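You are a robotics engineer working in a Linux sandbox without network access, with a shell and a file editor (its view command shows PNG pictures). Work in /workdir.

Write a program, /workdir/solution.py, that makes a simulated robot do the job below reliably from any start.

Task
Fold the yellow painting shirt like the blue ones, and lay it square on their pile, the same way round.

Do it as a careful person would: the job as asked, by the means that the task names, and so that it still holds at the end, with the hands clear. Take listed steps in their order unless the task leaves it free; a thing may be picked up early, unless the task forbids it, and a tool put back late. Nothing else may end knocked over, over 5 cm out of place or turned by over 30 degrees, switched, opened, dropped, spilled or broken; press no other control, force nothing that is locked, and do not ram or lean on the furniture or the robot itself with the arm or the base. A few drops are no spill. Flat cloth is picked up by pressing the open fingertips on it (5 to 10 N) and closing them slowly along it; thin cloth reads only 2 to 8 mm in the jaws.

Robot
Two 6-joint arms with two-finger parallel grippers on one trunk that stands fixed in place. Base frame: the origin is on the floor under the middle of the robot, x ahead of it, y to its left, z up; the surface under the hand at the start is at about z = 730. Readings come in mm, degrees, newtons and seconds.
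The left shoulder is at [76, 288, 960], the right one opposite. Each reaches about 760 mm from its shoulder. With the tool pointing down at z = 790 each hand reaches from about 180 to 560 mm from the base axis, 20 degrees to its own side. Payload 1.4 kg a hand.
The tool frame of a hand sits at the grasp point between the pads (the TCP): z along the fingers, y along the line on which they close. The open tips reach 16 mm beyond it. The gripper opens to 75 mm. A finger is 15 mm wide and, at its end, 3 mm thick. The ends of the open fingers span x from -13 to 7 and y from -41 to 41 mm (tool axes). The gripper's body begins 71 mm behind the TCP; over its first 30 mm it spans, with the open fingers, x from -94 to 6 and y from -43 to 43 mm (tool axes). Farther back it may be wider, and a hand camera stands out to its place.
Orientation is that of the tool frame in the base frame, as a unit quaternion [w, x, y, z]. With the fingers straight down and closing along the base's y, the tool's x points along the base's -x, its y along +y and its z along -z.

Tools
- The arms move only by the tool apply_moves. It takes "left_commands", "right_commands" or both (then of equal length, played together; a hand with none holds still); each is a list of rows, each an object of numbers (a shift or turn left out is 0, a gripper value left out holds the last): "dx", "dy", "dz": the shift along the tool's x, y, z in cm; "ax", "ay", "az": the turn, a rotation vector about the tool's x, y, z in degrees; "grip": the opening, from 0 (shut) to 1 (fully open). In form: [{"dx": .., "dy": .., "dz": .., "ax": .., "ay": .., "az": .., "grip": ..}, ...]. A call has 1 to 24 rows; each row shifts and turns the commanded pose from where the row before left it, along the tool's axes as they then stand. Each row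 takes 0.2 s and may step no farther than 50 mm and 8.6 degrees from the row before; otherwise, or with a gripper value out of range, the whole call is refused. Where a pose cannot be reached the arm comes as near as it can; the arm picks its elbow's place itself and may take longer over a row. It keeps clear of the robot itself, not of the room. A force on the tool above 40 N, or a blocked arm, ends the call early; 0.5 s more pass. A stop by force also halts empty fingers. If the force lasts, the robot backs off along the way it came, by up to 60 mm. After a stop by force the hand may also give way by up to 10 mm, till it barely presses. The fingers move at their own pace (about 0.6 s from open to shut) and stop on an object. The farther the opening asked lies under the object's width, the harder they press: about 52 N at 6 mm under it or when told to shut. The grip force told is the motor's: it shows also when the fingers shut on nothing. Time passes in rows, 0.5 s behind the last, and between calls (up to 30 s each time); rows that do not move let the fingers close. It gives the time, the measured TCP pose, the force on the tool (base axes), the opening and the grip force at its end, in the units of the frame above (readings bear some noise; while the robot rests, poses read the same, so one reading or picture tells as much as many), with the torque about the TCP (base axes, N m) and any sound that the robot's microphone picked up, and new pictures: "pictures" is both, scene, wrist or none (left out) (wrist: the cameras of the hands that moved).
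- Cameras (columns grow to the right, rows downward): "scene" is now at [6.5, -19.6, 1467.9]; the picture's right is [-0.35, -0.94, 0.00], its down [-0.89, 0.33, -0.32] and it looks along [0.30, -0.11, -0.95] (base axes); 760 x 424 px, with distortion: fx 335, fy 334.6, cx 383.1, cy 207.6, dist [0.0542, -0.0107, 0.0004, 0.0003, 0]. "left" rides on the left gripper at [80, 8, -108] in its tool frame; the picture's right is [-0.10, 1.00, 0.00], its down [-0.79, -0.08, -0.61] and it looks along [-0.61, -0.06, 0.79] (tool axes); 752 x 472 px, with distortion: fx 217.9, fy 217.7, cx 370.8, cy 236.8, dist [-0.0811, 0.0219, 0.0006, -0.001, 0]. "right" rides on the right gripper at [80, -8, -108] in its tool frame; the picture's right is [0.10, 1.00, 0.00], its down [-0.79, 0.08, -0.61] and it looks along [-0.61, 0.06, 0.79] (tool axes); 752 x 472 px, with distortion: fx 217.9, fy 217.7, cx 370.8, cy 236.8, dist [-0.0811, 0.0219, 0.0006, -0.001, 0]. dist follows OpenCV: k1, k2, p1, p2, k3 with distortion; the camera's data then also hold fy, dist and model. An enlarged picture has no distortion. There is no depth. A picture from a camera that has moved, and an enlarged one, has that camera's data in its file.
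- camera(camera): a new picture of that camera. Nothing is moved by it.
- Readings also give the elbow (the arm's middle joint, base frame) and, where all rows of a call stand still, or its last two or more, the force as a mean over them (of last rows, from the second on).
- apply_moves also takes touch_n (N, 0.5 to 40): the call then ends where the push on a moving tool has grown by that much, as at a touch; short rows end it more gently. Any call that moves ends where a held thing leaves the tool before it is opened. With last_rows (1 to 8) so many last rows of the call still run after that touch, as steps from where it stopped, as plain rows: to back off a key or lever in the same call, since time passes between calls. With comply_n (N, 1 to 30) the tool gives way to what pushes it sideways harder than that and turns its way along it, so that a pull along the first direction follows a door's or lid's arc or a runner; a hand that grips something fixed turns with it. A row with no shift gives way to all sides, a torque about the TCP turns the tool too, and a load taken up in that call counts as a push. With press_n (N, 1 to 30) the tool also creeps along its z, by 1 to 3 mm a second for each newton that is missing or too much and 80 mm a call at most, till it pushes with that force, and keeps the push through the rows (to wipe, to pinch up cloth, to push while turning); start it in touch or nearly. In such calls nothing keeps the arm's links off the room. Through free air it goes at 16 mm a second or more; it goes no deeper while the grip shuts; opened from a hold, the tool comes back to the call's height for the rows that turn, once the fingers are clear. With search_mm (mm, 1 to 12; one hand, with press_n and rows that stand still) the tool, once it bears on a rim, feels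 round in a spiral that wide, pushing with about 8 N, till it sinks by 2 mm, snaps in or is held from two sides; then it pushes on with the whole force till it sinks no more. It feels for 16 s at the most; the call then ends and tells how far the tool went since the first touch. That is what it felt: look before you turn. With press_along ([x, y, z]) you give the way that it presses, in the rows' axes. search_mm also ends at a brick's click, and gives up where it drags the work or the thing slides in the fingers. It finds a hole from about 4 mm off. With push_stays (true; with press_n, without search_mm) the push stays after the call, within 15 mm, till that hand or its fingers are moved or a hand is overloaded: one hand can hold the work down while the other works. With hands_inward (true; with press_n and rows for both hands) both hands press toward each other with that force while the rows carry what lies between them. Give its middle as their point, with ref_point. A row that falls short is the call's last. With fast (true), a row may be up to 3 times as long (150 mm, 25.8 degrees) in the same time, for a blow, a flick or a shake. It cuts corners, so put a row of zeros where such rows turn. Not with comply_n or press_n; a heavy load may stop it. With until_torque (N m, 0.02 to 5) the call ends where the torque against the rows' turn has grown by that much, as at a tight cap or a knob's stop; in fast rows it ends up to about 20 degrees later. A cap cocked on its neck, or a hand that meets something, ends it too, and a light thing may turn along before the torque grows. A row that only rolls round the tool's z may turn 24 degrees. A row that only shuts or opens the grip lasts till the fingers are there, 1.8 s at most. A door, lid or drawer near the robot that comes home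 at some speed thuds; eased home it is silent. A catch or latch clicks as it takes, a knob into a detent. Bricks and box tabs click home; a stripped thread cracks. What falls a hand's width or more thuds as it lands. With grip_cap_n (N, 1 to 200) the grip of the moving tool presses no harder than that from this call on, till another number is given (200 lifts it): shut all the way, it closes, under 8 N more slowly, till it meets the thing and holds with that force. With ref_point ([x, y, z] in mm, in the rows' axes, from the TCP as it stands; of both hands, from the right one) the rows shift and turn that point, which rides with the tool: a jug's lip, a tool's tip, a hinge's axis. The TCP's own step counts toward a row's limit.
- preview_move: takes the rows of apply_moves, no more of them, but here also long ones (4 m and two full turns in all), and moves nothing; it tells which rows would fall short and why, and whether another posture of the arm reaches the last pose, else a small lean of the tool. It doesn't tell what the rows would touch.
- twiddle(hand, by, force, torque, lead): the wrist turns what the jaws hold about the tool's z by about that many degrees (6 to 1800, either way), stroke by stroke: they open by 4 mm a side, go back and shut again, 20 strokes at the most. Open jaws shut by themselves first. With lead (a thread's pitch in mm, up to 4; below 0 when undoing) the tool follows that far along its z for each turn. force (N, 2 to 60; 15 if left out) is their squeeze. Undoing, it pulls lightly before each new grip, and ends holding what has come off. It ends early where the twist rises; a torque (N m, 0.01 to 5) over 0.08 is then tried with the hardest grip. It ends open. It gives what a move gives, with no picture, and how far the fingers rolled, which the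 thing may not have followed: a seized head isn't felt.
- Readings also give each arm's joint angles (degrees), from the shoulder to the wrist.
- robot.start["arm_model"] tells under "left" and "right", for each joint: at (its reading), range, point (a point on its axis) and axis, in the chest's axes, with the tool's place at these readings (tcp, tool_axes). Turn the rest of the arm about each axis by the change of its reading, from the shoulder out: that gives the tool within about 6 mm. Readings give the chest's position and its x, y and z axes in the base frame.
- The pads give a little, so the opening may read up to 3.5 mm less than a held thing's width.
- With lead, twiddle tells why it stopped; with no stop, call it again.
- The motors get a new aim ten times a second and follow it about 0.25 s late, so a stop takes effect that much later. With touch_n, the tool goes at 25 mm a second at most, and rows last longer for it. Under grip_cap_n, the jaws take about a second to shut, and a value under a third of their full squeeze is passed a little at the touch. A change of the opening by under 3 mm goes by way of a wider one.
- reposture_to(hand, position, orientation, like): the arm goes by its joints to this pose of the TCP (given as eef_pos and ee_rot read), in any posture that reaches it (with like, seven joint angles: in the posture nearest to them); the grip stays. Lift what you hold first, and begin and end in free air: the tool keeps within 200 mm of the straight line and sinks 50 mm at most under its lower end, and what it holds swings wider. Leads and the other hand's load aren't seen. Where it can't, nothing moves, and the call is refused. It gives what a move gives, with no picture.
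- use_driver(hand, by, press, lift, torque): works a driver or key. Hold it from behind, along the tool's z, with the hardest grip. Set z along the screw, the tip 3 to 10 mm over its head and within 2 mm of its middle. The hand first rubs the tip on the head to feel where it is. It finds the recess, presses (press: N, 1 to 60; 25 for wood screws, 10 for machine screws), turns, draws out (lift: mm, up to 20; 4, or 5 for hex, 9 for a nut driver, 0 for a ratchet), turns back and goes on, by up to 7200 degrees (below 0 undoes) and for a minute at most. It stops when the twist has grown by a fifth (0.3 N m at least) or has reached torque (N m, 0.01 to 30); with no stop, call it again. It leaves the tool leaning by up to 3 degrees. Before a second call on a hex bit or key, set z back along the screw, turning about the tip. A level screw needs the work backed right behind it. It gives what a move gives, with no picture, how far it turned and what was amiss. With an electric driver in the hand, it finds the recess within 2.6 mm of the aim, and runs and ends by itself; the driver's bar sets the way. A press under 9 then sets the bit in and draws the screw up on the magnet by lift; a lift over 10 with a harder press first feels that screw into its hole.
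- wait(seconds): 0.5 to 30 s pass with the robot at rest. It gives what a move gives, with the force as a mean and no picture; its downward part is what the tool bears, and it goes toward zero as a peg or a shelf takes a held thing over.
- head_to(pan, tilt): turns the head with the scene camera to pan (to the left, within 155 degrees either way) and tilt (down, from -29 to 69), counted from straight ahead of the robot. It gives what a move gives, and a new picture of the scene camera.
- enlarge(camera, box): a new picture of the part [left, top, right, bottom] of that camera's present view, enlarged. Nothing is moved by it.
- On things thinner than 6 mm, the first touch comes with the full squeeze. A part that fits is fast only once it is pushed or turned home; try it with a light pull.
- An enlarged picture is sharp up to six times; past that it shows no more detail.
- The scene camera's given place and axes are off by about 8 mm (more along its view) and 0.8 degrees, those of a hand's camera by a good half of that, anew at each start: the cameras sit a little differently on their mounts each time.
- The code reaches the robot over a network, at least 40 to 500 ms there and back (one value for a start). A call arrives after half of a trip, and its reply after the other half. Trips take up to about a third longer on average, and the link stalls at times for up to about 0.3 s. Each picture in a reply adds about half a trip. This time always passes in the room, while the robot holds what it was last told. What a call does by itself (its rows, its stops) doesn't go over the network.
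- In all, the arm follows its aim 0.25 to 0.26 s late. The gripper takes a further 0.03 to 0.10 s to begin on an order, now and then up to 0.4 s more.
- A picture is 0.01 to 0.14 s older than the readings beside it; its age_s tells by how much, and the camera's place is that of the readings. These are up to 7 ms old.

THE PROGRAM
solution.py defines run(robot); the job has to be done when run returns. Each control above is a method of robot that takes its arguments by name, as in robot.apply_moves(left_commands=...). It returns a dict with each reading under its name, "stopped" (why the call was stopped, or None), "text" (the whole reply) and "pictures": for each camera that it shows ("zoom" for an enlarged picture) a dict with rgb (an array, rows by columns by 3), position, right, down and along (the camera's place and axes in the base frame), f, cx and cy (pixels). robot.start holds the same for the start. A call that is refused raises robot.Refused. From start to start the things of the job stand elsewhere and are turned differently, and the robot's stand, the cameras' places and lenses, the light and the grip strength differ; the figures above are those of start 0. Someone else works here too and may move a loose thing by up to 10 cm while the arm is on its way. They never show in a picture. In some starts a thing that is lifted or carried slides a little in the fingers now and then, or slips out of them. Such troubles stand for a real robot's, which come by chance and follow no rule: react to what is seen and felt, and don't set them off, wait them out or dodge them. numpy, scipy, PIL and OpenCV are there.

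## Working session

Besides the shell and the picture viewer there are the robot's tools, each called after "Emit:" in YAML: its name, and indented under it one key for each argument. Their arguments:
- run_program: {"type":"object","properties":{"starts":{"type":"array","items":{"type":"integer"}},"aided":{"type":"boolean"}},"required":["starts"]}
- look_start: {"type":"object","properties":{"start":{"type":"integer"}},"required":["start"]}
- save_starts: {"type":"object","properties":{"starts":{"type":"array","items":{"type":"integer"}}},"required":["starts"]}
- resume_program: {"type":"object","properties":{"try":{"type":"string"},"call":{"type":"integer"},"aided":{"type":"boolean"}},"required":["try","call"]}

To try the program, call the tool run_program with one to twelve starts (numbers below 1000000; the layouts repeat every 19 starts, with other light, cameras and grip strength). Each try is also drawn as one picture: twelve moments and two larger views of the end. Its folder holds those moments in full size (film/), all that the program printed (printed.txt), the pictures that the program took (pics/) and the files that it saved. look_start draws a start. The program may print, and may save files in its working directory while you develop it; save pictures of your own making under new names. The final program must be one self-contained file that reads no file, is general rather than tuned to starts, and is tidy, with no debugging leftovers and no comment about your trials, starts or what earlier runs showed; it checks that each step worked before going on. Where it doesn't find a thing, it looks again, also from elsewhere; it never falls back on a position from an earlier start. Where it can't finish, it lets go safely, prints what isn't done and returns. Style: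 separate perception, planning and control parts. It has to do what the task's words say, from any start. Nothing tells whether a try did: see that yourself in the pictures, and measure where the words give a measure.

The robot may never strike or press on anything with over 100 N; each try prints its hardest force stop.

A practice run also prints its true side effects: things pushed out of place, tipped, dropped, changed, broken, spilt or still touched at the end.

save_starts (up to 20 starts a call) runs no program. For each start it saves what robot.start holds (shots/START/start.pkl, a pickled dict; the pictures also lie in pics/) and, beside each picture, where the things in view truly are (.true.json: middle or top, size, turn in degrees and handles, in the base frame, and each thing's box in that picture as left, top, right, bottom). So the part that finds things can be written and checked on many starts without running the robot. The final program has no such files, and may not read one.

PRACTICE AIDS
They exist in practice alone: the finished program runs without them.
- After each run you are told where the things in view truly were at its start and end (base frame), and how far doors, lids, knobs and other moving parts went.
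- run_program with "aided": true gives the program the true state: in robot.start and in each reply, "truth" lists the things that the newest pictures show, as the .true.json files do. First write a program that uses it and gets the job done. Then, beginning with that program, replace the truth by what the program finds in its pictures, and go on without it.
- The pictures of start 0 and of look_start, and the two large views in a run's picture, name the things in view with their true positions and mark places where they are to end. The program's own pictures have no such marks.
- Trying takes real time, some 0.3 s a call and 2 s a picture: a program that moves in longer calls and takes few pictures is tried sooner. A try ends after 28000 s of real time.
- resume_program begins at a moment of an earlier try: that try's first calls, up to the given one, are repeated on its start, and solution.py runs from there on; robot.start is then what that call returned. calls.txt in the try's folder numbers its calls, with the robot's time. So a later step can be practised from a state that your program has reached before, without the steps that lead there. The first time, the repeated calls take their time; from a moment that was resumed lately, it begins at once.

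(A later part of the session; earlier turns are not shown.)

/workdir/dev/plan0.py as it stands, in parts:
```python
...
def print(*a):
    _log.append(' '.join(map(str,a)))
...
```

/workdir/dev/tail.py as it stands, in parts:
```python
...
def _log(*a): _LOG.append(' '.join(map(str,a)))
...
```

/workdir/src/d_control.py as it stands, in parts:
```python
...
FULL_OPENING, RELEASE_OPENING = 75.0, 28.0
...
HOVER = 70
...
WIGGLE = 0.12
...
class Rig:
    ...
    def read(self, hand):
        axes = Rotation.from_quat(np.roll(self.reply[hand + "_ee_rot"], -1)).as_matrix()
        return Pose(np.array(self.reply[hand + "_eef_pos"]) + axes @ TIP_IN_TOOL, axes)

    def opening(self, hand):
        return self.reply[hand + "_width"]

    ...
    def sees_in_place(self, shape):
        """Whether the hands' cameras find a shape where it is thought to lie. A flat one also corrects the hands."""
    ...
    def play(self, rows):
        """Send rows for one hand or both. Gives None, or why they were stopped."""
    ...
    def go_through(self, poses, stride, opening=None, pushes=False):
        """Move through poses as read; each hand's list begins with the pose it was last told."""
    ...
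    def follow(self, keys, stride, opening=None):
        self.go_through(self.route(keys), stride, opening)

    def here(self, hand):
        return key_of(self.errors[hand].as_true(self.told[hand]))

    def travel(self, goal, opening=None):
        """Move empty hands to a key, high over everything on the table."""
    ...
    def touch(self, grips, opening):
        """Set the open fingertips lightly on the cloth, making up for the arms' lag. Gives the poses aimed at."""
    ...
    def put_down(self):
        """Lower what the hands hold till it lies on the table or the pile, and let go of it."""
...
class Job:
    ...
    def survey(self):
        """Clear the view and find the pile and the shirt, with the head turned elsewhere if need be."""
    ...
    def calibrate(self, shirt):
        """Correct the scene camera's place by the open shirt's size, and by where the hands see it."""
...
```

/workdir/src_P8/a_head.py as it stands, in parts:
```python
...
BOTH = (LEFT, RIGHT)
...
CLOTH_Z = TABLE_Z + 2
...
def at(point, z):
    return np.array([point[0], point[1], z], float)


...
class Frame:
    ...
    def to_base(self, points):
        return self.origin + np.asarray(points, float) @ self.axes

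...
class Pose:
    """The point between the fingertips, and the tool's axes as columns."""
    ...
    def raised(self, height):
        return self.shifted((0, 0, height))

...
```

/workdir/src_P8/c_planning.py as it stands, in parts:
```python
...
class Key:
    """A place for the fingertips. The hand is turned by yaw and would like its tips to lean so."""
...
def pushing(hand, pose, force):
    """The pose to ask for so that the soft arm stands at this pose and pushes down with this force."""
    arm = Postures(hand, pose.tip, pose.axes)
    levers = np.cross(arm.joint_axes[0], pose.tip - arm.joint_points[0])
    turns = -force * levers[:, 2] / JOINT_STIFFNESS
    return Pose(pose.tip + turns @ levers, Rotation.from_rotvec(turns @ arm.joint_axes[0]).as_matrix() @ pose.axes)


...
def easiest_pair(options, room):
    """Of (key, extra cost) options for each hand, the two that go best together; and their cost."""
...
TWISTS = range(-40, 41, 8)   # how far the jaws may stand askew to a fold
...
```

```bash
cd /workdir && sed -n 930,1338p solution.py
```

```text
            for hand, place in self.places.items()}, room)
        self.places = {hand: place - (0, SIDES[hand] * TOW_SPREAD) for hand, place in self.places.items()}
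        self.strokes = {hand: at(TOW_STROKES[hand] @ room.pile.axes, 0) for hand in BOTH}

    def hands(self, packet, height):
        """Where the hands are when they hold the packet at this place."""
        turn = Frame(np.zeros(2), packet.heading - self.packet.heading)
        return {hand: Key(at(packet.to_base(self.places[hand]), CLOTH_Z + height), grip.yaw + turn.heading,
                          turn.to_base(grip.lean) + TOW_LEANS[hand] @ packet.axes)
                for hand, grip in self.grips.items()}

    def led_by_left(self, place, height, heading):
        return self.hands(Frame(Frame(place, heading).to_base(-self.places[LEFT]), heading), height)

    def goal(self, pile, short=0):
        """Where the packet is to lie on the pile, or this far short of that."""
        return replace(self.packet, origin=pile.to_base(np.add(PLACE_BIAS, (short, 0))), heading=pile.heading)

    def toward(self, pile):
        """The way to the pile: straight to that part of the curve which lies ahead, then along it."""
        end, first = Frame(self.goal(pile).to_base(self.places[LEFT]), pile.heading), self.grips[LEFT].tip[:2]
        curve = [(end.to_base(place), height, min(self.packet.heading, end.heading + turn) if turn else end.heading)
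                 for *place, height, turn in TOW_CURVE
                 if np.linalg.norm(place) <= max(np.linalg.norm(first - end.origin), TOW_CURVE[-1][0])]
        (entry, _, heading), lowest = curve[0], max(grip.tip[2] for grip in self.grips.values()) - CLOTH_Z + 30
        line = [(first + share * (entry - first), max(height, lowest), heading + rest * (self.packet.heading - heading))
                for share, height, rest in ((0.1, 40, 0.9), (0.55, 88, 0.3))]
        return [self.led_by_left(*place) for place in line + curve]


# ======================================================================================
# Control: the robot
# ======================================================================================

FULL_OPENING, RELEASE_OPENING = 75.0, 28.0
HEAD_TURNS = ((-8, 60), (-25, 62), (12, 56))
TABLE_AREA = ((200, -600), (740, 440))
HOVER = 70
OFF_TRUNK = (70, 0, 30)
WIGGLE = 0.12
PINCH_DEMANDS = (1, 0.93, 0.86, 0.75)   # for each attempt, the share of the wanted thickness that will do


class Rig:
    """The robot: what its hands were last told, what they read, and how far that is from the truth."""

    def __init__(self, robot):
        self.robot, self.reply = robot, robot.start
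        self.told = {hand: self.read(hand) for hand in BOTH}
        self.adrift = set()   # the hands that fell short of what they were told
        self.scene = None
        self.scene_shift = np.zeros(3)
        self.errors = {hand: HandError(hand) for hand in BOTH}
        self.room = Room(self.errors)

    # ---- readings

    def read(self, hand):
        axes = Rotation.from_quat(np.roll(self.reply[hand + "_ee_rot"], -1)).as_matrix()
        return Pose(np.array(self.reply[hand + "_eef_pos"]) + axes @ TIP_IN_TOOL, axes)

    def opening(self, hand):
        return self.reply[hand + "_width"]

    def true(self, hand):
        return self.errors[hand].as_true(self.read(hand))

    def blockers(self, camera="scene"):
        return np.vstack([sight_blockers(hand, self.true(hand), self.opening(hand), hand == camera) for hand in BOTH])

    # ---- looking

    def turn_head(self, pan, tilt):
        self.scene = View(self.robot.head_to(pan=pan, tilt=tilt)["pictures"]["scene"])

    def look(self, points):
        """An enlarged scene picture of the table round these points."""
        (x0, y0), (x1, y1) = np.min(points, 0), np.max(points, 0)
        corners = self.scene.pixels([(x, y, TABLE_Z + 20) for x in (x0, x1) for y in (y0, y1)])
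        size = np.array(self.scene.rgb.shape[1::-1])
        box = np.r_[np.clip(corners.min(0) - 16, 0, size - 40), np.clip(corners.max(0) + 16, 40, size)]
        view = View(self.robot.enlarge(camera="scene", box=[int(edge) for edge in box])["pictures"]["zoom"])
        view.position += self.scene_shift
        return view

    def look_from(self, hand):
        """A picture from a hand's camera, with that camera where it is thought truly to be."""
        view, read, error = View(self.robot.camera(camera=hand)["pictures"][hand]), self.read(hand), self.errors[hand]
        if error.camera is None and self.opening(hand) > 60:
            error.camera = camera_shift(view, read, self.opening(hand))
        if error.camera is not None:
            view.position += read.axes @ error.camera
        true = self.true(hand)
        turn = true.axes @ read.axes.T
        view.position, view.axes = true.tip + turn @ (view.position - read.tip), view.axes @ turn.T
        return view

    def sight(self, hand, shape):
        """Where a hand truly is, told by its camera's view of a shape; None if that does not show."""
        doubt = FIRST_DOUBT if not self.errors[hand].known else FLAT_DOUBT if shape.flat else THICK_DOUBT
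        true, fitting = locate_hand(self.look_from(hand), self.true(hand), shape, self.blockers(hand), doubt)
        return true if fitting > 0.6 else None

    def sees_in_place(self, shape):
        """Whether the hands' cameras find a shape where it is thought to lie. A flat one also corrects the hands."""
        in_place = False
        for hand in BOTH:
            true = self.sight(hand, shape)
            if true is not None and np.linalg.norm(true.less(self.true(hand)) * [1, 1, 0, 0, 0, 3]) < 14:
                in_place = True
                if shape.flat:
                    self.errors[hand].learn(self.read(hand), true)
        return in_place

    # ---- moving

    def play(self, rows):
        """Send rows for one hand or both. Gives None, or why they were stopped."""
        for first in range(0, len(next(iter(rows.values()))), 24):
            commands = {hand + "_commands": part[first:first + 24] for hand, part in rows.items()}
            self.reply = self.robot.apply_moves(**commands)
            self.adrift |= {hand for hand in rows if hand + " hand out of reach" in self.reply["text"]}
            if self.reply["stopped"]:
                self.told.update({hand: self.read(hand) for hand in rows})
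                return self.reply["stopped"]
        return None

    def go_through(self, poses, stride, opening=None, pushes=False):
        """Move through poses as read; each hand's list begins with the pose it was last told."""
        rows = rows_for(poses, stride)
        if opening is not None:
            for part in rows.values():
                part[0]["grip"] = opening / FULL_OPENING
        self.told.update({hand: way[-1] for hand, way in poses.items()})
        hindrance = self.play(rows)
        if hindrance:
            raise Trouble(hindrance)
        if self.adrift and not pushes:
            missed = max(np.linalg.norm(self.told[hand].tip - self.read(hand).tip) for hand in self.adrift)
            self.told.update({hand: self.read(hand) for hand in self.adrift})
            self.adrift = set()
            if missed > 35:
                raise Trouble("a place was out of reach")

    def route(self, keys):
        """The poses to ask for so that the true fingertips pass through keys."""
        ways = plan_route({hand: self.errors[hand].as_true(self.told[hand]) for hand in BOTH}, keys, self.room)
        return {hand: [self.told[hand], *map(self.errors[hand].as_read, way[1:])] for hand, way in ways.items()}

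    def follow(self, keys, stride, opening=None):
        self.go_through(self.route(keys), stride, opening)

    def here(self, hand):
        return key_of(self.errors[hand].as_true(self.told[hand]))

    def travel(self, goal, opening=None):
        """Move empty hands to a key, high over everything on the table."""
        keys = [{hand: self.here(hand).toward(key, share) for hand, key in goal.items()} for share in (0.03, 0.88)]
        nearest = PLATE[1, 0] + 60
        near_plate = min(key.tip[0] for pair in keys for key in pair.values()) < nearest
        least = (nearest, -np.inf, PLATE[1, 2] + 45 if near_plate else PILE_TOP + 90)
        keys = [{hand: replace(key, tip=np.maximum(key.tip, least)) for hand, key in pair.items()} for pair in keys]
        self.follow(keys + [goal], 46, opening)

    def park(self):
        """Take the hands out of the view; if they are hindered, by way of a place farther from the trunk."""
        away = {hand: key for hand, key in PARKED.items() if np.linalg.norm(self.here(hand).tip - key.tip) > 25}
        if not away:
            return
        try:
            self.travel(away)
        except Trouble:
            self.go_through({hand: [self.told[hand], self.told[hand].shifted(OFF_TRUNK)] for hand in away}, 20)
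            self.travel(away)

    def settle(self, keys):
        """Ask for as much more as the soft arms have stayed behind these keys."""
        lags = {hand: np.clip(key.tip - self.true(hand).tip, -15, 15) for hand, key in keys.items()}
        if max(map(np.linalg.norm, lags.values())) > 5:
            self.go_through({hand: [self.told[hand], self.told[hand].shifted(0.8 * lag)]
                             for hand, lag in lags.items()}, 10)

    # ---- gripping

    def touch(self, grips, opening):
        """Set the open fingertips lightly on the cloth, making up for the arms' lag. Gives the poses aimed at."""
        ways = self.route([{hand: key.raised(height) for hand, key in grips.items()} for height in (36, 0)])
        aims = {hand: way[-1] for hand, way in ways.items()}
        self.go_through({hand: ways[hand][:-2] + [aim.raised(36), aim.raised(22)] for hand, aim in aims.items()},
                        16, opening)
        aims = {hand: Pose(aim.tip + at(np.clip(aim.tip - self.read(hand).tip, -10, 10), 0), aim.axes)
                for hand, aim in aims.items()}
        self.go_through({hand: [self.told[hand], aim.raised(14), aim, pushing(hand, aim.raised(-3), 3)]
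                         for hand, aim in aims.items()}, 11, pushes=True)
        return aims

    def shut(self, aims, opening, force):
        """Push the fingertips on the cloth, close them slowly along it, and take the push off."""
        resting = {hand: Pose(at(aim.tip, self.read(hand).tip[2]), aim.axes) for hand, aim in aims.items()}
        self.go_through({hand: [self.told[hand], pushing(hand, pose, force)] for hand, pose in resting.items()},
                        12, pushes=True)
        rows = [{"grip": float(grip), "dz": WIGGLE * (-1) ** i}
                for i, grip in enumerate(np.linspace(opening / FULL_OPENING, 0, 5)[1:])]
        if self.play({hand: rows for hand in aims}):
            self.play({hand: [{"grip": 0.0}] for hand in aims})
        with suppress(Trouble):   # cloth that escapes here shows in the opening
            self.go_through({hand: [self.told[hand], aim.raised(12)] for hand, aim in aims.items()}, 25)

    def pinch(self, grips, opening, thinnest):
        """Pinch up cloth at each grip; a hand that got too little tries again, wider and harder."""
        for attempt, share in enumerate(PINCH_DEMANDS):
            wide = opening + 5 * attempt
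            self.shut(self.touch(grips, wide), wide, 7 + attempt)
            grips = {hand: key for hand, key in grips.items() if self.opening(hand) < share * thinnest[hand]}
            if not grips:
                return
            self.play({hand: [{"grip": wide / FULL_OPENING}] for hand in grips})
        raise Trouble("the cloth could not be pinched up")

    def carry(self, keys, stride):
        self.follow(keys, stride)
        if min(self.opening(hand) for hand in keys[0]) < 0.5:
            raise Trouble("the cloth slipped out of the fingers")

    def let_go(self, strokes):
        """Open the jaws while they stroke the cloth's edge outward, and draw them off."""
        self.follow([{hand: replace(self.here(hand).shifted(stroke), firmness=10) for hand, stroke in strokes.items()}],
                    max(20, *map(np.linalg.norm, strokes.values())) / 5, RELEASE_OPENING)
        ways_out = {}
        for hand, stroke in strokes.items():
            back = -self.true(hand).axes[:, 2]
            ways_out[hand] = back if back @ stroke > -0.3 * np.linalg.norm(stroke) else UP
        self.follow([{hand: replace(self.here(hand).shifted(back * way + height * UP), firmness=3)
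                      for hand, way in ways_out.items()} for back, height in ((22, 4), (35, 22), (45, 60))], 20)

    def put_down(self):
        """Lower what the hands hold till it lies on the table or the pile, and let go of it."""
        holding = {hand: self.here(hand) for hand in BOTH if self.opening(hand) < 20}
        for key in holding.values():
            place = np.maximum(key.tip[:2], (PLATE[1, 0] + 110, -np.inf))
            key.tip = at(place, min(key.tip[2], self.room.resting(place)[2] + 45))
        if holding:
            with suppress(Trouble):
                self.follow([holding], 20)
            self.play({hand: [{"grip": 0.5}] for hand in holding})
            self.follow([{hand: self.here(hand).raised(70) for hand in holding}], 20)


# ======================================================================================
# Control: the job
# ======================================================================================

# For each stage: how wide the jaws open to pinch, and the least that each hand must then hold.
PINCHES = {OPEN: (40, {LEFT: 2.75, RIGHT: 2.75}), HALF_FOLDED: (40, {LEFT: 1.4, RIGHT: 1.4}),
           STRIP: (38, {LEFT: 2.9, RIGHT: 2.1}), PACKET: (46, {LEFT: 3.4, RIGHT: 3.4})}
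MOST_HOLDS = 9


class Job:
    def __init__(self, robot):
        self.rig = Rig(robot)
        self.doubted = None   # a shape that the hands' cameras did not find in its place

    # ---- looking

    def find_pile(self, view):
        """Note where the pile is and which way round it lies, if all of it shows in this view."""
        rig, seen = self.rig, find_cloth(view, BLUE_HUE, PILE_HEIGHTS)
        blue = seen and find_cloth(rig.look(seen.outline), BLUE_HUE, PILE_HEIGHTS)
        if blue and blue.area > 30e3 and blue.holes:
            rig.room.pile = fit_rectangle(blue, collar_heading(blue))

    def survey(self):
        """Clear the view and find the pile and the shirt, with the head turned elsewhere if need be."""
        rig = self.rig
        rig.park()
        for attempt, (pan, tilt) in enumerate(HEAD_TURNS):
            if attempt or rig.scene is None:
                rig.turn_head(pan, tilt)
            view = rig.look(TABLE_AREA)
            if rig.room.pile is None:
                self.find_pile(view)
            seen = find_cloth(view, YELLOW_HUE, RIM_HEIGHTS[OPEN])
            shirt = seen and rig.room.pile and recognise_shirt(rig.look(seen.outline), rig.blockers(), rig.room.pile)
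            if shirt:
                return shirt
        return None

    def calibrate(self, shirt):
        """Correct the scene camera's place by the open shirt's size, and by where the hands see it."""
        rig, camera = self.rig, self.rig.scene
        shift = camera.axes[2] * (camera.position[2] - CLOTH_Z) * (1 / shirt.scale - 1) / camera.axes[2, 2]
        shirt = self.shift_scene(shift, shirt)
        toward_shirt = (0, shirt.frame.to_base((150, 0))[1] / 2, 0)
        rig.travel({hand: key.shifted(toward_shirt) for hand, key in OVERLOOKING.items()}, FULL_OPENING)
        sightings = {hand: (rig.read(hand), rig.sight(hand, shirt.shape)) for hand in BOTH}
        if any(true is None for _, true in sightings.values()):
            raise Trouble("a hand's camera did not find the shirt")
        again = self.survey()
        if again is None or again.stage != OPEN or np.percentile(shirt.shape.beyond(again.shape.outline), 90) > 5:
            raise Trouble("the shirt was moved")
        for hand, sighting in sightings.items():
            rig.errors[hand].learn(*sighting)
        shift = at(-np.mean([error.causes[6:] for error in rig.errors.values()], 0), 0)
        for error in rig.errors.values():
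            error.causes[6:] += shift
        return self.shift_scene(shift, again)

    def shift_scene(self, shift, shirt):
        rig = self.rig
        rig.scene_shift += shift
        shirt.view.position += shift
        rig.room.pile.origin += shift[:2]
        return recognise_shirt(shirt.view, shirt.balls, rig.room.pile) or shirt

    # ---- the holds

    def take(self, grips, shirt):
        """Pinch the shirt at the grips, unless it is no longer where the last look found it."""
        rig = self.rig
        opening, thinnest = PINCHES[shirt.stage]
        rig.travel({hand: key.raised(HOVER) for hand, key in grips.items()}, opening)
        confirmed = self.doubted is not None and np.percentile(abs(self.doubted.beyond(shirt.shape.outline)), 90) < 4
        if not rig.sees_in_place(shirt.shape) and not confirmed:
            self.doubted = shirt.shape
            raise Trouble("the shirt seems to have been moved")
        rig.pinch(grips, opening, thinnest)

    def fold_first_side(self, shirt):
        rig = self.rig
        if not all(error.known for error in rig.errors.values()):
            shirt = self.calibrate(shirt)
        plan = FirstFold(shirt.frame, rig.room)
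        self.take(plan.grips, shirt)
        rig.carry(plan.lift(), 34)
        rig.carry(plan.lay(), 26)
        rig.let_go(plan.strokes)

    def fold_second_side(self, shirt):
        rig = self.rig
        plan = SecondFold(shirt.frame, shirt.shape.outline, rig.room)
        self.take(plan.grips, shirt)
        rig.carry(plan.lay(), 26)
        last = plan.drawn_to_width(rig.true(LEFT).tip, find_hem(rig.look_from(LEFT), shirt.frame))
        rig.carry([last], 12)
        rig.settle(last)
        rig.let_go(plan.strokes)

    def fold_across(self, shirt):
        rig = self.rig
        plan = CrossFold(shirt.frame, shirt.shape, rig.room)
        self.take(plan.grips, shirt)
        rig.carry(plan.draw(), 26)
        way = plan.lay(find_hem(rig.look_from(LEFT), plan.drawn_hem))
        rig.carry(way, 26)
        rig.settle(way[-1])
        rig.let_go(plan.strokes)

    def stack(self, shirt):
        rig = self.rig
        self.find_pile(rig.look(TABLE_AREA))
        pile, plan = rig.room.pile, Tow(shirt.frame, rig.room)
        self.take(plan.grips, shirt)
        if lies_elsewhere(pile, rig.look(pile.surroundings(100))):
            raise Trouble("the pile was moved")
        way = plan.toward(pile)
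        rig.carry(way, 22)
        rig.settle(way[-1])
        self.square_up(plan, pile)
        rig.let_go(plan.strokes)

    def square_up(self, plan, pile):
        """Look how the packet trails, and draw it the last of the way so that it comes to lie square."""
        rig, expected, aim = self.rig, plan.goal(pile, TRAILS_SHORT), plan.goal(pile)
        view = rig.look(expected.surroundings(50))
        shape = find_cloth(view, YELLOW_HUE, RIM_HEIGHTS[STACKED])
        if shape is not None:
            rim = shape.open_rim(view, rig.blockers())
            off = fit_trailing(expected, rim[expected.to_own(rim)[:, 0] > -50]) * (0.6, 1, 0.7)
            aim = Frame(aim.to_base(-off[:2]), aim.heading - off[2])
        last = plan.hands(aim, END_HEIGHT)
        rig.carry([last], 8)
        rig.settle(last)

    def run(self):
        """Gives None when the shirt lies neatly on the pile, else what is not done."""
        holds = {OPEN: self.fold_first_side, HALF_FOLDED: self.fold_second_side,
                 STRIP: self.fold_across, PACKET: self.stack}
        for _ in range(MOST_HOLDS):
            shirt = self.survey()
            if shirt is None:
                return "the pile or the shirt was not found, or the shirt lies crumpled"
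            if shirt.stage == STACKED:
                faults = stacking_faults(shirt, self.rig.room.pile)
                return "the shirt is on the pile, but " + " and ".join(faults) if faults else None
            try:
                holds[shirt.stage](shirt)
            except (Trouble, self.rig.robot.Refused) as trouble:
                print("Looking again:", trouble)
                self.rig.put_down()
        return f"the shirt is {shirt.stage}, and not on the pile"


def run(robot):
    try:
        undone = Job(robot).run()
    except (Trouble, robot.Refused) as trouble:
        undone = f"the hands could not go on before the shirt was seen on the pile ({trouble})"
    print("Not done: " + undone if undone else "Done: the shirt lies folded on the pile.")
```

```bash
cd /workdir && cat dev/build.sh && echo ---- && cat dev/tail.py && echo ---- && cat dev/var.py && echo ---- && cat dev/t27.py && echo ---- && cat dev/all.sh dev/three.sh && ls runs | tail -5 && ls runs/046* | head -30
```

```text
cd /workdir; cat src/a_head.py src/b_perception.py src/c_planning.py src/d_control.py > solution.py
if [ "$1" != final ]; then cat dev/tail.py dev/var.py >> solution.py; fi
----


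# ---------------- development wrapper
np.set_printoptions(precision=1,suppress=True,linewidth=200)
_LOG=[]
def _log(*a): _LOG.append(' '.join(map(str,a)))
_HEM=[(174.5,-93.5),(185,96),(240.5,8.5),(258.5,13.5),(209,-4),(258,85.5),(198.5,-24),(189,70.5),(230,50.5),(187.5,108),(219,135.5),(212.5,54),(215,-93),(183,181),(241,28.5),(177.5,41.5),(274,91),(229.5,170),(249,53)]
class _Spy:
    def __init__(s,r): s.r=r;s.start=r.start;s.Refused=r.Refused;s.n=0;s.T=[]
    def __getattr__(s,name):
        def f(**k):
            import sys
            r=getattr(s.r,name)(**k);s.n+=1;fr=sys._getframe(1);tags=[]
            while fr and len(tags)<7: tags.append(fr.f_code.co_name);fr=fr.f_back
            tags=[t for t in tags if t not in('play','go_through','follow','run','<dictcomp>','<genexpr>','<listcomp>','_pr','_l','_s')][:2]
            if name=='apply_moves':
                _log(s.n,'%.0fs'%r['t'],'/'.join(tags),*[f"| {h[0]} {np.round(r[h+'_eef_pos'])} F{np.round(r[h+'_contact_force'])} w{r[h+'_width']}" for h in BOTH if h+'_commands' in k])
                for l in r['text'].split('\n'):
                    if not l.startswith(('t:','left_','right_','chest','head pan','right joints','left joints','pictures','stops so far')): _log('      >',l[:200])
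            if name=='enlarge':
                for t in r.get('truth',[]):
                    if 'yellow' in t['name']: s.T.append((s.n,t,[(u['centre'][:2],u['yaw']) for u in r['truth'] if 'folded' in u['name'] and u['centre'][2]>750]))
            return r
        return f
def _wrap(name,show):
    g=globals()[name]
    def f(*a,**k):
        r=g(*a,**k);_log('    ',name,show(r,*a));return r
    globals()[name]=f
_wrap('locate_hand',lambda r,v,g,*a:'%s %s q%.2f'%(r[0].tip-g.tip,Rotation.from_matrix(r[0].axes@g.axes.T).as_rotvec(degrees=True),r[1]))
_wrap('fit_rectangle',lambda r,s,*a:'%s %s h%.1f %.0fx%.0f'%('Y' if s.hue==YELLOW_HUE else 'B',r.origin,r.heading,r.length,r.width))
_wrap('fit_cut',lambda r,*a:'%s h%.1f s%.3f q%.2f'%(r[0].origin,r[0].heading,r[1],r[2]))
_wrap('camera_shift',lambda r,*a:r)
_survey=Job.survey
_STATE=None
def _s(self,*a):
    global _STATE
    r=self.rig
    if _STATE:
        r.scene_shift=np.array(_STATE[0])
        for h,v in zip(BOTH,_STATE[1]): e=r.errors[h];e.causes,e.camera=map(np.array,v);e.known=True;e.spread=np.diag([.2]*6+[1]*3)**2
        _STATE=None
    v=_survey(self,*a)
    try: _log('_STATE=',[r.scene_shift.round(1).tolist(),[[e.causes.round(2).tolist(),e.camera.round(1).tolist()] for e in r.errors.values()]])
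    except Exception: pass
    if v: _log('SURVEY',r.robot.n,v.stage)
    return v
Job.survey=_s
_lg=Rig.let_go;_PICS=True
def _l(self,*a,**k):
    if _PICS:
        for h in BOTH: self.robot.camera(camera=h)
        _log('HELD',self.robot.n)
    return _lg(self,*a,**k)
Rig.let_go=_l
_pd=Rig.put_down
def _p(self):
    import sys;_log('TROUBLE',sys.exc_info()[1]);return _pd(self)
Rig.put_down=_p
_SEEN=[];_sight=Rig.sight;_lh=locate_hand;_CUR={}
def _sg(self,hand,shape,pressed=None):
    _CUR.update(q=self.reply[hand+'_joint angles'],hand=hand,shape=shape,read=self.read(hand),pressed=pressed);return _sight(self,hand,shape)
def locate_hand(view,guess,shape,balls,doubt):
    r=_lh(view,guess,shape,balls,doubt);v=dict(view.__dict__);v['rgb']=cv2.imencode('.png',view.rgb)[1]
    _SEEN.append(dict(q=_CUR['q'],hand=_CUR['hand'],pressed=_CUR['pressed'],read=(_CUR['read'].tip,_CUR['read'].axes),view=v,guess=(guess.tip,guess.axes),shape=(shape.hue,shape.heights,[shape.outline],shape.holes),balls=balls,doubt=doubt));return r
Rig.sight=_sg
_pf=Rig.touch
def _pr(self,grips,*a):
    r=_pf(self,grips,*a);_log('     miss',*[(self.true(h).tip-k.tip) for h,k in grips.items()],'elbow',*[self.reply[h+'_joint angles'][3] for h in grips]);return r
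Rig.touch=_pr
_wrap('fit_trailing',lambda r,g,rim:'%s n%d %s'%(r,len(rim),(g.origin,round(g.heading,1),round(g.length),round(g.width))))
_wrap('recognise_shirt',lambda r,*a:r and (r.stage,int(r.shape.area)))
_run=run
def run(robot):
    import pickle,traceback
    y=[t for t in robot.start.get('truth',[]) if 'yellow' in t['name']]
    if y:
        lay=int(np.linalg.norm(np.array(_HEM)-np.mean(y[0]['own_corners'][:2],0)[:2],axis=1).argmin());v=_VARIANTS.get(lay,{});globals().update(v);_log('layout',lay)
    spy=_Spy(robot)
    try: _run(spy)
    except SystemError: pass
    except Exception: _log(traceback.format_exc());print(traceback.format_exc()[-300:])
    finally:
        if hasattr(robot,'twiddle'): open('log.txt','w').write('\n'.join(_LOG)+'\n');pickle.dump(spy.T,open('truth.pkl','wb'));pickle.dump(_SEEN,open('seen.pkl','wb'))
_wrap('side_edges',lambda r,*a:r)
def _le(r,pile,view):
    b=find_cloth(view,BLUE_HUE,PILE_HEIGHTS)
    return 'none' if b is None else '%s area %d %s'%(r,b.area,np.percentile(pile.beyond(b.outline),(90,100)))
_wrap('lies_elsewhere',_le)
----
_VARIANTS={}
----
import sys,glob,re,numpy as np
D={}
for d in sorted(sum([glob.glob(f'runs/{r}_*') for r in sys.argv[1:]],[])):
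    t=open(d+'/log.txt').read()
    for st in ('open','folded on one side','a strip','folded'):
        m=list(re.finditer(r'SURVEY \d+ %s\n'%st,t))
        if not m: continue
        L=[l for l in t[m[-1].end():].split('\n') if 'shut/pinch' in l][:3]
        if len(L)<3: continue
        for h in 'lr':
            r=[re.search(r'\| %s \[(.*?)\] F\[(.*?)\] w([\d.]+)'%h,l) for l in L]
            if None in r: continue
            D.setdefault((st,h),[]).append((float(r[2][3]),(float(r[0][2].split()[2])+float(r[1][2].split()[2]))/2,d[5:8]+'/'+d[14:]))
for k,v in D.items():
    w,f=np.array([x[:2] for x in v]).T
    print(k,len(w),'w pct',np.percentile(w,(0,5,10,25,50,75,100)).round(1),'F',np.percentile(f,(5,50,95)),'corr %.2f'%np.corrcoef(w,f)[0,1],'thin:',*['%s:%.1f@%.0f'%(x[2],x[0],x[1]) for x in sorted(v)[:5]])
----
cd /workdir; date; python3 dev/w.py $1 | sed 's/t2 //g' | cut -c1-200; python3 dev/z.py 4 125 250 1.15 735 $(python3 dev/st.py $1 s); cp pics/m.png pics/m2.png; python3 dev/z.py 6 135 145 1 750 $(python3 dev/st.py $1 p); cp pics/m.png pics/m1.png;  python3 dev/z.py 6 150 135 0.85 780 $(python3 dev/st.py $1 e)
cd /workdir; python3 - <<'P'
import cv2,numpy as np
S,P,E=[cv2.imread(f'pics/{n}.png') for n in('m2','m1','m')]
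def cut(im,c,r): h,w=im.shape[0]//r,im.shape[1]//c;return [im[i*h:i*h+h,j*w:j*w+w] for i in range(r) for j in range(c)]
f=lambda a:cv2.resize(a,(int(a.shape[1]*190/a.shape[0]),190),interpolation=cv2.INTER_AREA)
T=[np.hstack([f(s[:,200:]),f(p),f(e)]) for s,p,e in zip(cut(S,4,3),cut(P,6,2),cut(E,6,2))]
cv2.imwrite('pics/m3.png',np.vstack([np.hstack(T[i:i+3]) for i in range(0,12,3)]))
P
046_start2015
046_start2016
046_start2017
046_start2018
046_start2019
runs/046_start2007:
calls.txt
film
film.png
pics
printed.txt
solution.py

runs/046_start2009:
calls.txt
film
film.png
pics
printed.txt
solution.py

runs/046_start2010:
calls.txt
film
film.png
pics
printed.txt
solution.py

runs/046_start2011:
calls.txt
film
film.png
pics
printed.txt
```

```bash
cd /workdir && ls runs | cut -c1-3 | uniq -c | tail -18 | tr '\n' ' '; echo; for r in 032 033 034 035 037 038 039 040 041 042 043 044 045; do ls runs/${r}_*/log.txt 2>/dev/null | wc -l | tr '\n' ' '; done; echo; python3 dev/t27.py $(for r in 032 033 034 035 037 038 039 040 041 042 043 044 045; do ls runs/${r}_*/log.txt >/dev/null 2>&1 && echo $r; done); cat runs/046_start2014/printed.txt; head -40 runs/046_start2014/calls.txt | cut -c1-150
```

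```text
     12 029      12 030      12 031      12 032       1 033       1 034       1 035      12 036      12 037      12 038      12 039      12 040       1 041       1 042       1 043       1 044      12 045      12 046 
12 0 1 1 12 12 12 12 1 1 1 1 12 
('open', 'l') 72 w pct [2.  2.8 3.  3.4 4.  4.2 4.5] F [3.5 5.  6.5] corr -0.35 thin: 038/508:2.0@5 045/138:2.4@5 037/1002:2.6@8 040/496:2.8@6 045/496:2.8@6
('open', 'r') 72 w pct [1.9 2.8 2.9 3.2 3.4 3.5 4.1] F [5.5   7.    8.225] corr -0.08 thin: 039/501:1.9@6 045/131:2.5@7 038/501:2.6@7 040/131:2.7@6 045/406:2.8@6
('folded on one side', 'l') 72 w pct [2.7 3.  3.1 3.2 3.5 4.  4.5] F [4.275 5.5   6.725] corr -0.02 thin: 040/504:2.7@5 038/497:2.9@6 032/401:3.0@5 032/400:3.0@6 038/501:3.0@6
('folded on one side', 'r') 72 w pct [2.  2.4 2.6 3.1 3.5 3.7 5.8] F [4.  5.5 6.5] corr -0.07 thin: 032/402:2.0@5 045/502:2.4@4 037/214:2.4@5 040/502:2.4@6 040/125:2.4@6
('a strip', 'l') 76 w pct [0.  1.7 1.8 2.2 2.9 3.4 6.2] F [4.375 6.    7.   ] corr 0.13 thin: 032/405:0.0@6 039/499:1.6@4 039/508:1.7@4 038/508:1.7@5 039/505:1.7@6
('a strip', 'r') 76 w pct [2.  2.6 2.8 3.1 3.6 4.2 6.2] F [5.375 6.5   8.   ] corr 0.23 thin: 038/504:2.0@6 039/504:2.0@7 045/504:2.4@6 032/400:2.4@7 038/505:2.6@6
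('folded', 'l') 72 w pct [5.  6.  6.3 6.7 7.1 7.4 8.3] F [4.    5.5   6.725] corr -0.05 thin: 039/508:5.0@6 045/496:5.1@4 040/512:5.4@6 032/406:6.0@4 040/138:6.0@6
('folded', 'r') 72 w pct [3.4 4.4 4.7 5.2 6.2 7.  8.4] F [5.  6.5 7.5] corr -0.03 thin: 037/1002:3.4@6 045/512:4.0@7 040/496:4.2@7 038/508:4.3@6 038/506:4.4@7
Not done: the shirt is on the pile, but a part sticks out by 18 mm
1 3.8 s apply_moves
2 5.0 s head_to
3 5.1 s enlarge
4 5.3 s enlarge
5 5.6 s enlarge
6 11.0 s apply_moves
7 11.1 s camera
8 11.5 s camera
9 16.3 s apply_moves
10 16.3 s enlarge
11 16.5 s enlarge
12 23.5 s apply_moves
13 23.8 s camera
14 24.1 s camera
15 25.7 s apply_moves
16 27.1 s apply_moves
17 28.1 s apply_moves
18 29.4 s apply_moves
19 30.4 s apply_moves
20 37.6 s apply_moves
21 38.5 s apply_moves
22 45.1 s apply_moves
23 46.3 s apply_moves
24 48.7 s apply_moves
25 54.7 s apply_moves
26 54.7 s enlarge
27 54.9 s enlarge
28 62.9 s apply_moves
29 63.0 s camera
30 63.6 s camera
31 65.4 s apply_moves
32 66.6 s apply_moves
33 67.4 s apply_moves
34 69.3 s apply_moves
35 70.4 s apply_moves
36 75.2 s apply_moves
37 75.3 s camera
38 76.7 s apply_moves
39 78.5 s apply_moves
40 80.9 s apply_moves
```

```bash
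cd /workdir && cat > dev/var.py <<'EOF'
_VARIANTS={k:dict(_LAY=k) for k in range(19)}
_LAY=0
_PICS=False
_PV=[(7,4),(10,4),(7,10),(10,10),(13,6),(5,10)]
def _shut(self, aims, opening, force, n):
    resting = {hand: Pose(at(aim.tip, self.read(hand).tip[2]), aim.axes) for hand, aim in aims.items()}
    self.go_through({hand: [self.told[hand], pushing(hand, pose, force)] for hand, pose in resting.items()}, 12, pushes=True)
    F={h:self.reply[h+'_contact_force'][2] for h in aims}
    rows = [{"grip": float(grip), "dz": WIGGLE * (-1) ** i} for i, grip in enumerate(np.linspace(opening / FULL_OPENING, 0, n+1)[1:])]
    if self.play({hand: rows for hand in aims}):
        self.play({hand: [{"grip": 0.0}] for hand in aims})
    with suppress(Trouble):
        self.go_through({hand: [self.told[hand], aim.raised(12)] for hand, aim in aims.items()}, 25)
    return F
def _exp(self):
    rig=self.rig
    shirt=self.calibrate(self.survey());fr=shirt.frame
    places=[((26,-96),(399,-96)),((26,96),(399,96)),((26,0),(340,0)),((140,-100),(290,-100)),((140,100),(290,100)),((110,0),(250,0))]
    for i,pl in enumerate(places):
        f,n=_PV[(i+_LAY)%6]
        grips,c=easiest_pair({h:[(Key(at(fr.to_base(p),CLOTH_Z),fr.heading+t,level=True),(t/5.7)**4) for t in TWISTS] for h,p in zip(BOTH,pl)},rig.room)
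        if c>3000: _log('SKIP',i,c);continue
        try:
            rig.follow([{h:rig.here(h).raised(50) for h in BOTH},{h:k.raised(60) for h,k in grips.items()}],40,40) if i else rig.travel({h:k.raised(HOVER) for h,k in grips.items()},40)
            if i<2: rig.sees_in_place(shirt.shape)
            F=_shut(rig,rig.touch(grips,40),40,f,n)
            for h in BOTH: _log('PINCH',_LAY,i,h,f,n,rig.opening(h),F[h],round(float(np.hypot(*grips[h].lean))))
            rig.play({h:[{'grip':40/75}] for h in BOTH})
        except Trouble as t: _log('TR',t);rig.put_down()
    return 'experiment'
Job.run=_exp
EOF
sh dev/build.sh && python3 -c "import solution"
```

```text
(no output)
```

Emit:
run_program:
  starts: [496,497,498,499,500,501,502,503,504,505,506,507]
  aided: true

```text
start 496: the program ran to its end; ended at 90 s after 48 calls; force stops 0; side effects: class shirt is still touched; picture: runs/047_start496/film.png
truly, at the start (base frame, mm): yellow painting shirt middle [470.0, -23.0, 732.0], its own corners (two of the hem, then the upper outer ends) [[263.0, 173.0, 732.0], [218.0, -156.0, 732.0], [549.0, -289.0, 733.0], [618.0, 211.0, 733.0]], the middle of its top edge [671.0, -51.0, 732.0], 100% lying open; folded painting shirt middle [358.0, -483.0, 761.0], turned -89.0 degrees; folded painting shirt middle [356.0, -480.0, 740.0], turned -91.0 degrees
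truly, at the end (base frame, mm): yellow painting shirt middle [470.0, -33.0, 734.0], its own corners (two of the hem, then the upper outer ends) [[270.0, 138.0, 732.0], [244.0, -155.0, 740.0], [540.0, -270.0, 732.0], [587.0, 191.0, 732.0]], the middle of its top edge [665.0, -57.0, 732.0], 90% lying open
truly, parts that move: door lever turns from 0 (shut) to 40 (open) degrees: -0 at the start, -0 to -0 on the way, -0 at the end
Not done: experiment

start 497: the program ran to its end; ended at 85 s after 48 calls; force stops 0; side effects: class shirt is still touched; picture: runs/047_start497/film.png
truly, at the start (base frame, mm): yellow painting shirt middle [490.0, 10.0, 732.0], its own corners (two of the hem, then the upper outer ends) [[261.0, 180.0, 732.0], [256.0, -153.0, 732.0], [601.0, -244.0, 733.0], [608.0, 260.0, 733.0]], the middle of its top edge [693.0, 7.0, 732.0], 100% lying open; folded painting shirt middle [358.0, -483.0, 761.0], turned -89.0 degrees; folded painting shirt middle [356.0, -480.0, 740.0], turned -91.0 degrees
truly, at the end (base frame, mm): yellow painting shirt middle [496.0, 8.0, 734.0], its own corners (two of the hem, then the upper outer ends) [[276.0, 150.0, 732.0], [280.0, -141.0, 732.0], [582.0, -224.0, 732.0], [581.0, 245.0, 731.0]], the middle of its top edge [692.0, 7.0, 732.0], 90% lying open
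truly, parts that move: door lever turns from 0 (shut) to 40 (open) degrees: -0 at the start, -0 to -0 on the way, -0 at the end
Not done: experiment

start 498: the program ran to its end; ended at 70 s after 41 calls; force stops 0; side effects: none; picture: runs/047_start498/film.png
truly, at the start (base frame, mm): yellow painting shirt middle [440.0, 7.0, 732.0], its own corners (two of the hem, then the upper outer ends) [[201.0, 162.0, 732.0], [217.0, -170.0, 732.0], [567.0, -239.0, 732.0], [542.0, 265.0, 733.0]], the middle of its top edge [643.0, 17.0, 732.0], 100% lying open; folded painting shirt middle [308.0, -483.0, 761.0], turned -89.0 degrees; folded painting shirt middle [306.0, -480.0, 740.0], turned -91.0 degrees
truly, at the end (base frame, mm): yellow painting shirt middle [440.0, -10.0, 734.0], its own corners (two of the hem, then the upper outer ends) [[203.0, 119.0, 732.0], [244.0, -187.0, 732.0], [550.0, -222.0, 733.0], [545.0, 233.0, 731.0]], the middle of its top edge [634.0, -5.0, 732.0], 92% lying open
truly, parts that move: door lever turns from 0 (shut) to 40 (open) degrees: -0 at the start, -0 to -0 on the way, -0 at the end
Not done: experiment

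start 499: the program ran to its end; ended at 58 s after 25 calls; force stops 0; side effects: class shirt is still touched; picture: runs/047_start499/film.png
truly, at the start (base frame, mm): yellow painting shirt middle [488.0, 107.0, 732.0], its own corners (two of the hem, then the upper outer ends) [[242.0, 251.0, 732.0], [274.0, -80.0, 732.0], [626.0, -133.0, 733.0], [578.0, 369.0, 733.0]], the middle of its top edge [690.0, 127.0, 732.0], 100% lying open; folded painting shirt middle [408.0, -383.0, 761.0], turned -89.0 degrees; folded painting shirt middle [406.0, -380.0, 740.0], turned -91.0 degrees
truly, at the end (base frame, mm): yellow painting shirt middle [488.0, 95.0, 734.0], its own corners (two of the hem, then the upper outer ends) [[241.0, 202.0, 732.0], [304.0, -88.0, 732.0], [603.0, -130.0, 732.0], [556.0, 348.0, 732.0]], the middle of its top edge [685.0, 122.0, 735.0], 93% lying open
truly, parts that move: door lever turns from 0 (shut) to 40 (open) degrees: -0 at the start, -0 to -0 on the way, -0 at the end
Not done: experiment

start 500: the program ran to its end; ended at 68 s after 43 calls; force stops 0; side effects: class shirt is still touched; picture: runs/047_start500/film.png
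truly, at the start (base frame, mm): yellow painting shirt middle [428.0, -54.0, 732.0], its own corners (two of the hem, then the upper outer ends) [[220.0, 141.0, 732.0], [177.0, -189.0, 732.0], [509.0, -319.0, 733.0], [574.0, 182.0, 733.0]], the middle of its top edge [629.0, -80.0, 732.0], 100% lying open; folded painting shirt middle [308.0, -483.0, 761.0], turned -89.0 degrees; folded painting shirt middle [306.0, -480.0, 740.0], turned -91.0 degrees
truly, at the end (base frame, mm): yellow painting shirt middle [434.0, -44.0, 734.0], its own corners (two of the hem, then the upper outer ends) [[256.0, 127.0, 732.0], [190.0, -167.0, 734.0], [529.0, -283.0, 732.0], [546.0, 171.0, 732.0]], the middle of its top edge [621.0, -57.0, 750.0], 88% lying open
Not done: experiment

start 501: the program ran to its end; ended at 44 s after 27 calls; force stops 0; side effects: class shirt is still touched; picture: runs/047_start501/film.png
truly, at the start (base frame, mm): yellow painting shirt middle [420.0, 84.0, 732.0], its own corners (two of the hem, then the upper outer ends) [[179.0, 237.0, 732.0], [199.0, -96.0, 732.0], [549.0, -161.0, 733.0], [520.0, 343.0, 733.0]], the middle of its top edge [623.0, 96.0, 732.0], 100% lying open; folded painting shirt middle [358.0, -383.0, 761.0], turned -89.0 degrees; folded painting shirt middle [356.0, -380.0, 740.0], turned -91.0 degrees
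truly, at the end (base frame, mm): yellow painting shirt middle [425.0, 79.0, 733.0], its own corners (two of the hem, then the upper outer ends) [[190.0, 206.0, 732.0], [208.0, -85.0, 732.0], [555.0, -137.0, 731.0], [522.0, 319.0, 732.0]], the middle of its top edge [615.0, 90.0, 755.0], 92% lying open
truly, parts that move: door lever turns from 0 (shut) to 40 (open) degrees: -0 at the start, -0 to -0 on the way, -0 at the end
Not done: experiment

start 502: the program ran to its end; ended at 101 s after 48 calls; force stops 0; side effects: class shirt is still touched; picture: runs/047_start502/film.png
truly, at the start (base frame, mm): yellow painting shirt middle [461.0, 57.0, 732.0], its own corners (two of the hem, then the upper outer ends) [[225.0, 217.0, 732.0], [235.0, -116.0, 732.0], [583.0, -192.0, 733.0], [568.0, 313.0, 733.0]], the middle of its top edge [664.0, 63.0, 732.0], 100% lying open; folded painting shirt middle [358.0, -383.0, 761.0], turned -89.0 degrees; folded painting shirt middle [356.0, -380.0, 740.0], turned -91.0 degrees
truly, at the end (base frame, mm): yellow painting shirt middle [463.0, 52.0, 734.0], its own corners (two of the hem, then the upper outer ends) [[240.0, 186.0, 733.0], [254.0, -107.0, 733.0], [564.0, -173.0, 732.0], [540.0, 292.0, 732.0]], the middle of its top edge [657.0, 66.0, 732.0], 89% lying open; folded painting shirt middle [356.0, -380.0, 740.0], turned -91.0 degrees; folded painting shirt middle [358.0, -383.0, 761.0], turned -89.0 degrees
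truly, parts that move: door lever turns from 0 (shut) to 40 (open) degrees: -0 at the start, -0 to -0 on the way, -0 at the end
Not done: experiment

start 503: the program ran to its end; ended at 51 s after 27 calls; force stops 0; side effects: class shirt is still touched; picture: runs/047_start503/film.png
truly, at the start (base frame, mm): yellow painting shirt middle [418.0, 93.0, 732.0], its own corners (two of the hem, then the upper outer ends) [[198.0, 274.0, 732.0], [177.0, -58.0, 732.0], [517.0, -166.0, 733.0], [548.0, 338.0, 733.0]], the middle of its top edge [621.0, 81.0, 732.0], 100% lying open; folded painting shirt middle [308.0, -383.0, 761.0], turned -89.0 degrees; folded painting shirt middle [306.0, -380.0, 740.0], turned -91.0 degrees
truly, at the end (base frame, mm): yellow painting shirt middle [419.0, 83.0, 733.0], its own corners (two of the hem, then the upper outer ends) [[202.0, 236.0, 732.0], [178.0, -49.0, 732.0], [515.0, -153.0, 732.0], [554.0, 308.0, 731.0]], the middle of its top edge [613.0, 80.0, 731.0], 93% lying open
truly, parts that move: door lever turns from 0 (shut) to 40 (open) degrees: -0 at the start, -0 to -0 on the way, -0 at the end
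Not done: experiment

start 504: the program ran to its end; ended at 73 s after 41 calls; force stops 0; side effects: class shirt is still touched; picture: runs/047_start504/film.png
truly, at the start (base frame, mm): yellow painting shirt middle [447.0, 97.0, 732.0], its own corners (two of the hem, then the upper outer ends) [[247.0, 300.0, 732.0], [191.0, -29.0, 732.0], [518.0, -171.0, 733.0], [602.0, 327.0, 733.0]], the middle of its top edge [647.0, 63.0, 732.0], 100% lying open; folded painting shirt middle [358.0, -333.0, 761.0], turned -89.0 degrees; folded painting shirt middle [356.0, -330.0, 740.0], turned -91.0 degrees
truly, at the end (base frame, mm): yellow painting shirt middle [444.0, 86.0, 735.0], its own corners (two of the hem, then the upper outer ends) [[248.0, 261.0, 732.0], [215.0, -29.0, 732.0], [501.0, -145.0, 734.0], [589.0, 293.0, 732.0]], the middle of its top edge [630.0, 67.0, 732.0], 85% lying open; folded painting shirt middle [356.0, -330.0, 740.0], turned -91.0 degrees; folded painting shirt middle [358.0, -333.0, 761.0], turned -89.0 degrees
truly, parts that move: door lever turns from 0 (shut) to 40 (open) degrees: -0 at the start, -0 to -0 on the way, -0 at the end
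Not done: experiment

start 505: the program ran to its end; ended at 68 s after 41 calls; force stops 0; side effects: class shirt is still touched; picture: runs/047_start505/film.png
truly, at the start (base frame, mm): yellow painting shirt middle [443.0, 35.0, 732.0], its own corners (two of the hem, then the upper outer ends) [[226.0, 220.0, 732.0], [199.0, -112.0, 732.0], [537.0, -225.0, 733.0], [578.0, 278.0, 733.0]], the middle of its top edge [645.0, 19.0, 732.0], 100% lying open; folded painting shirt middle [358.0, -383.0, 761.0], turned -89.0 degrees; folded painting shirt middle [356.0, -380.0, 740.0], turned -91.0 degrees
truly, at the end (base frame, mm): yellow painting shirt middle [445.0, 31.0, 734.0], its own corners (two of the hem, then the upper outer ends) [[249.0, 208.0, 732.0], [215.0, -115.0, 733.0], [526.0, -211.0, 731.0], [543.0, 262.0, 731.0]], the middle of its top edge [641.0, 23.0, 732.0], 93% lying open
Not done: experiment

start 506: the program ran to its end; ended at 82 s after 50 calls; force stops 0; side effects: class shirt is still touched; picture: runs/047_start506/film.png
truly, at the start (base frame, mm): yellow painting shirt middle [443.0, -54.0, 732.0], its own corners (two of the hem, then the upper outer ends) [[187.0, 71.0, 732.0], [243.0, -257.0, 732.0], [599.0, -283.0, 733.0], [513.0, 214.0, 733.0]], the middle of its top edge [643.0, -20.0, 732.0], 100% lying open; folded painting shirt middle [358.0, -483.0, 761.0], turned -89.0 degrees; folded painting shirt middle [356.0, -480.0, 740.0], turned -91.0 degrees
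truly, at the end (base frame, mm): yellow painting shirt middle [443.0, -52.0, 734.0], its own corners (two of the hem, then the upper outer ends) [[219.0, 65.0, 732.0], [256.0, -247.0, 732.0], [569.0, -263.0, 732.0], [511.0, 194.0, 731.0]], the middle of its top edge [635.0, -16.0, 739.0], 91% lying open
truly, parts that move: door lever turns from 0 (shut) to 40 (open) degrees: -0 at the start, -0 to -0 on the way, -0 at the end
Not done: experiment

start 507: the program ran to its end; ended at 36 s after 20 calls; force stops 0; side effects: class shirt is still touched; picture: runs/047_start507/film.png
truly, at the start (base frame, mm): yellow painting shirt middle [414.0, 172.0, 732.0], its own corners (two of the hem, then the upper outer ends) [[190.0, 347.0, 732.0], [176.0, 15.0, 732.0], [519.0, -85.0, 733.0], [539.0, 419.0, 733.0]], the middle of its top edge [617.0, 163.0, 732.0], 100% lying open; folded painting shirt middle [308.0, -333.0, 761.0], turned -89.0 degrees; folded painting shirt middle [306.0, -330.0, 740.0], turned -91.0 degrees
truly, at the end (base frame, mm): yellow painting shirt middle [415.0, 165.0, 733.0], its own corners (two of the hem, then the upper outer ends) [[188.0, 326.0, 732.0], [180.0, 24.0, 732.0], [519.0, -74.0, 732.0], [536.0, 408.0, 732.0]], the middle of its top edge [618.0, 153.0, 732.0], 98% lying open; folded painting shirt middle [306.0, -330.0, 740.0], turned -91.0 degrees; folded painting shirt middle [308.0, -333.0, 761.0], turned -89.0 degrees
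truly, parts that move: door lever turns from 0 (shut) to 40 (open) degrees: -0 at the start, -0 to -0 on the way, -0 at the end
Not done: experiment
```

```bash
cd /workdir && cat > dev/t28.py <<'EOF'
import sys,glob,numpy as np
R=[l.split()[1:] for r in sys.argv[1:] for d in glob.glob(f'runs/{r}_*') for l in open(d+'/log.txt') if l.startswith('PINCH')]
for h in('left','right'):
    P={i:np.mean([float(r[5]) for r in R if r[2]==h and r[1]==i]) for i in {r[1] for r in R if r[2]==h}}
    print(h,{k:round(v,1) for k,v in sorted(P.items())})
    for v in sorted({(r[3],r[4]) for r in R}):
        S=[r for r in R if r[2]==h and (r[3],r[4])==v]
        print('  ',v,'rel %.2f'%np.mean([float(r[5])-P[r[1]] for r in S]),'F %.1f'%np.mean([float(r[6]) for r in S]),' '.join('%s:%s'%(r[1],r[5]) for r in sorted(S,key=lambda r:r[1])))
EOF
python3 dev/t28.py 047
```

```text
left {'0': np.float64(3.6), '1': np.float64(4.0), '2': np.float64(3.2), '3': np.float64(3.9), '4': np.float64(3.1), '5': np.float64(3.4)}
   ('10', '10') rel 0.04 F 4.8 0:4.6 0:4.2 2:2.2 3:3.6 4:3.3 5:3.1
   ('10', '4') rel 0.45 F 6.0 0:4.1 0:4.5 1:4.0 1:4.0 2:4.0 3:4.1 3:4.4 4:3.6 5:4.0 5:3.9
   ('13', '6') rel -0.17 F 9.1 0:3.1 0:3.1 2:2.8 2:3.0 4:2.7 4:4.3 5:3.0
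   ('5', '10') rel 0.04 F 2.6 0:3.3 2:3.9 2:3.4 3:4.2 3:3.2
   ('7', '10') rel -0.69 F 3.1 0:3.2 0:2.9 2:2.5 2:3.1 3:3.0 3:4.6 4:0.0 5:3.1
   ('7', '4') rel 0.26 F 4.0 0:3.1 0:3.1 2:4.1 2:3.1 3:4.2 4:4.0 4:3.9
right {'0': np.float64(3.0), '1': np.float64(3.5), '2': np.float64(3.2), '3': np.float64(3.2), '4': np.float64(2.3), '5': np.float64(3.2)}
   ('10', '10') rel -0.20 F 10.0 0:2.5 0:2.6 2:3.0 3:2.9 4:2.6 5:3.1
   ('10', '4') rel 0.36 F 9.6 0:3.3 0:3.0 1:3.6 1:3.4 2:4.0 3:3.4 3:3.1 4:4.0 5:3.2 5:3.9
   ('13', '6') rel -0.14 F 13.7 0:2.7 0:3.1 2:3.2 2:3.0 4:2.1 4:2.3 5:2.8
   ('5', '10') rel -0.17 F 4.5 0:2.6 2:3.1 2:3.1 3:2.6 3:3.4
   ('7', '10') rel -0.35 F 6.1 0:3.4 0:2.5 2:3.4 2:2.5 3:3.2 3:3.3 4:0.0 5:3.1
   ('7', '4') rel 0.31 F 6.3 0:3.4 0:4.0 2:3.1 2:3.1 3:3.4 4:3.2 4:2.1
```

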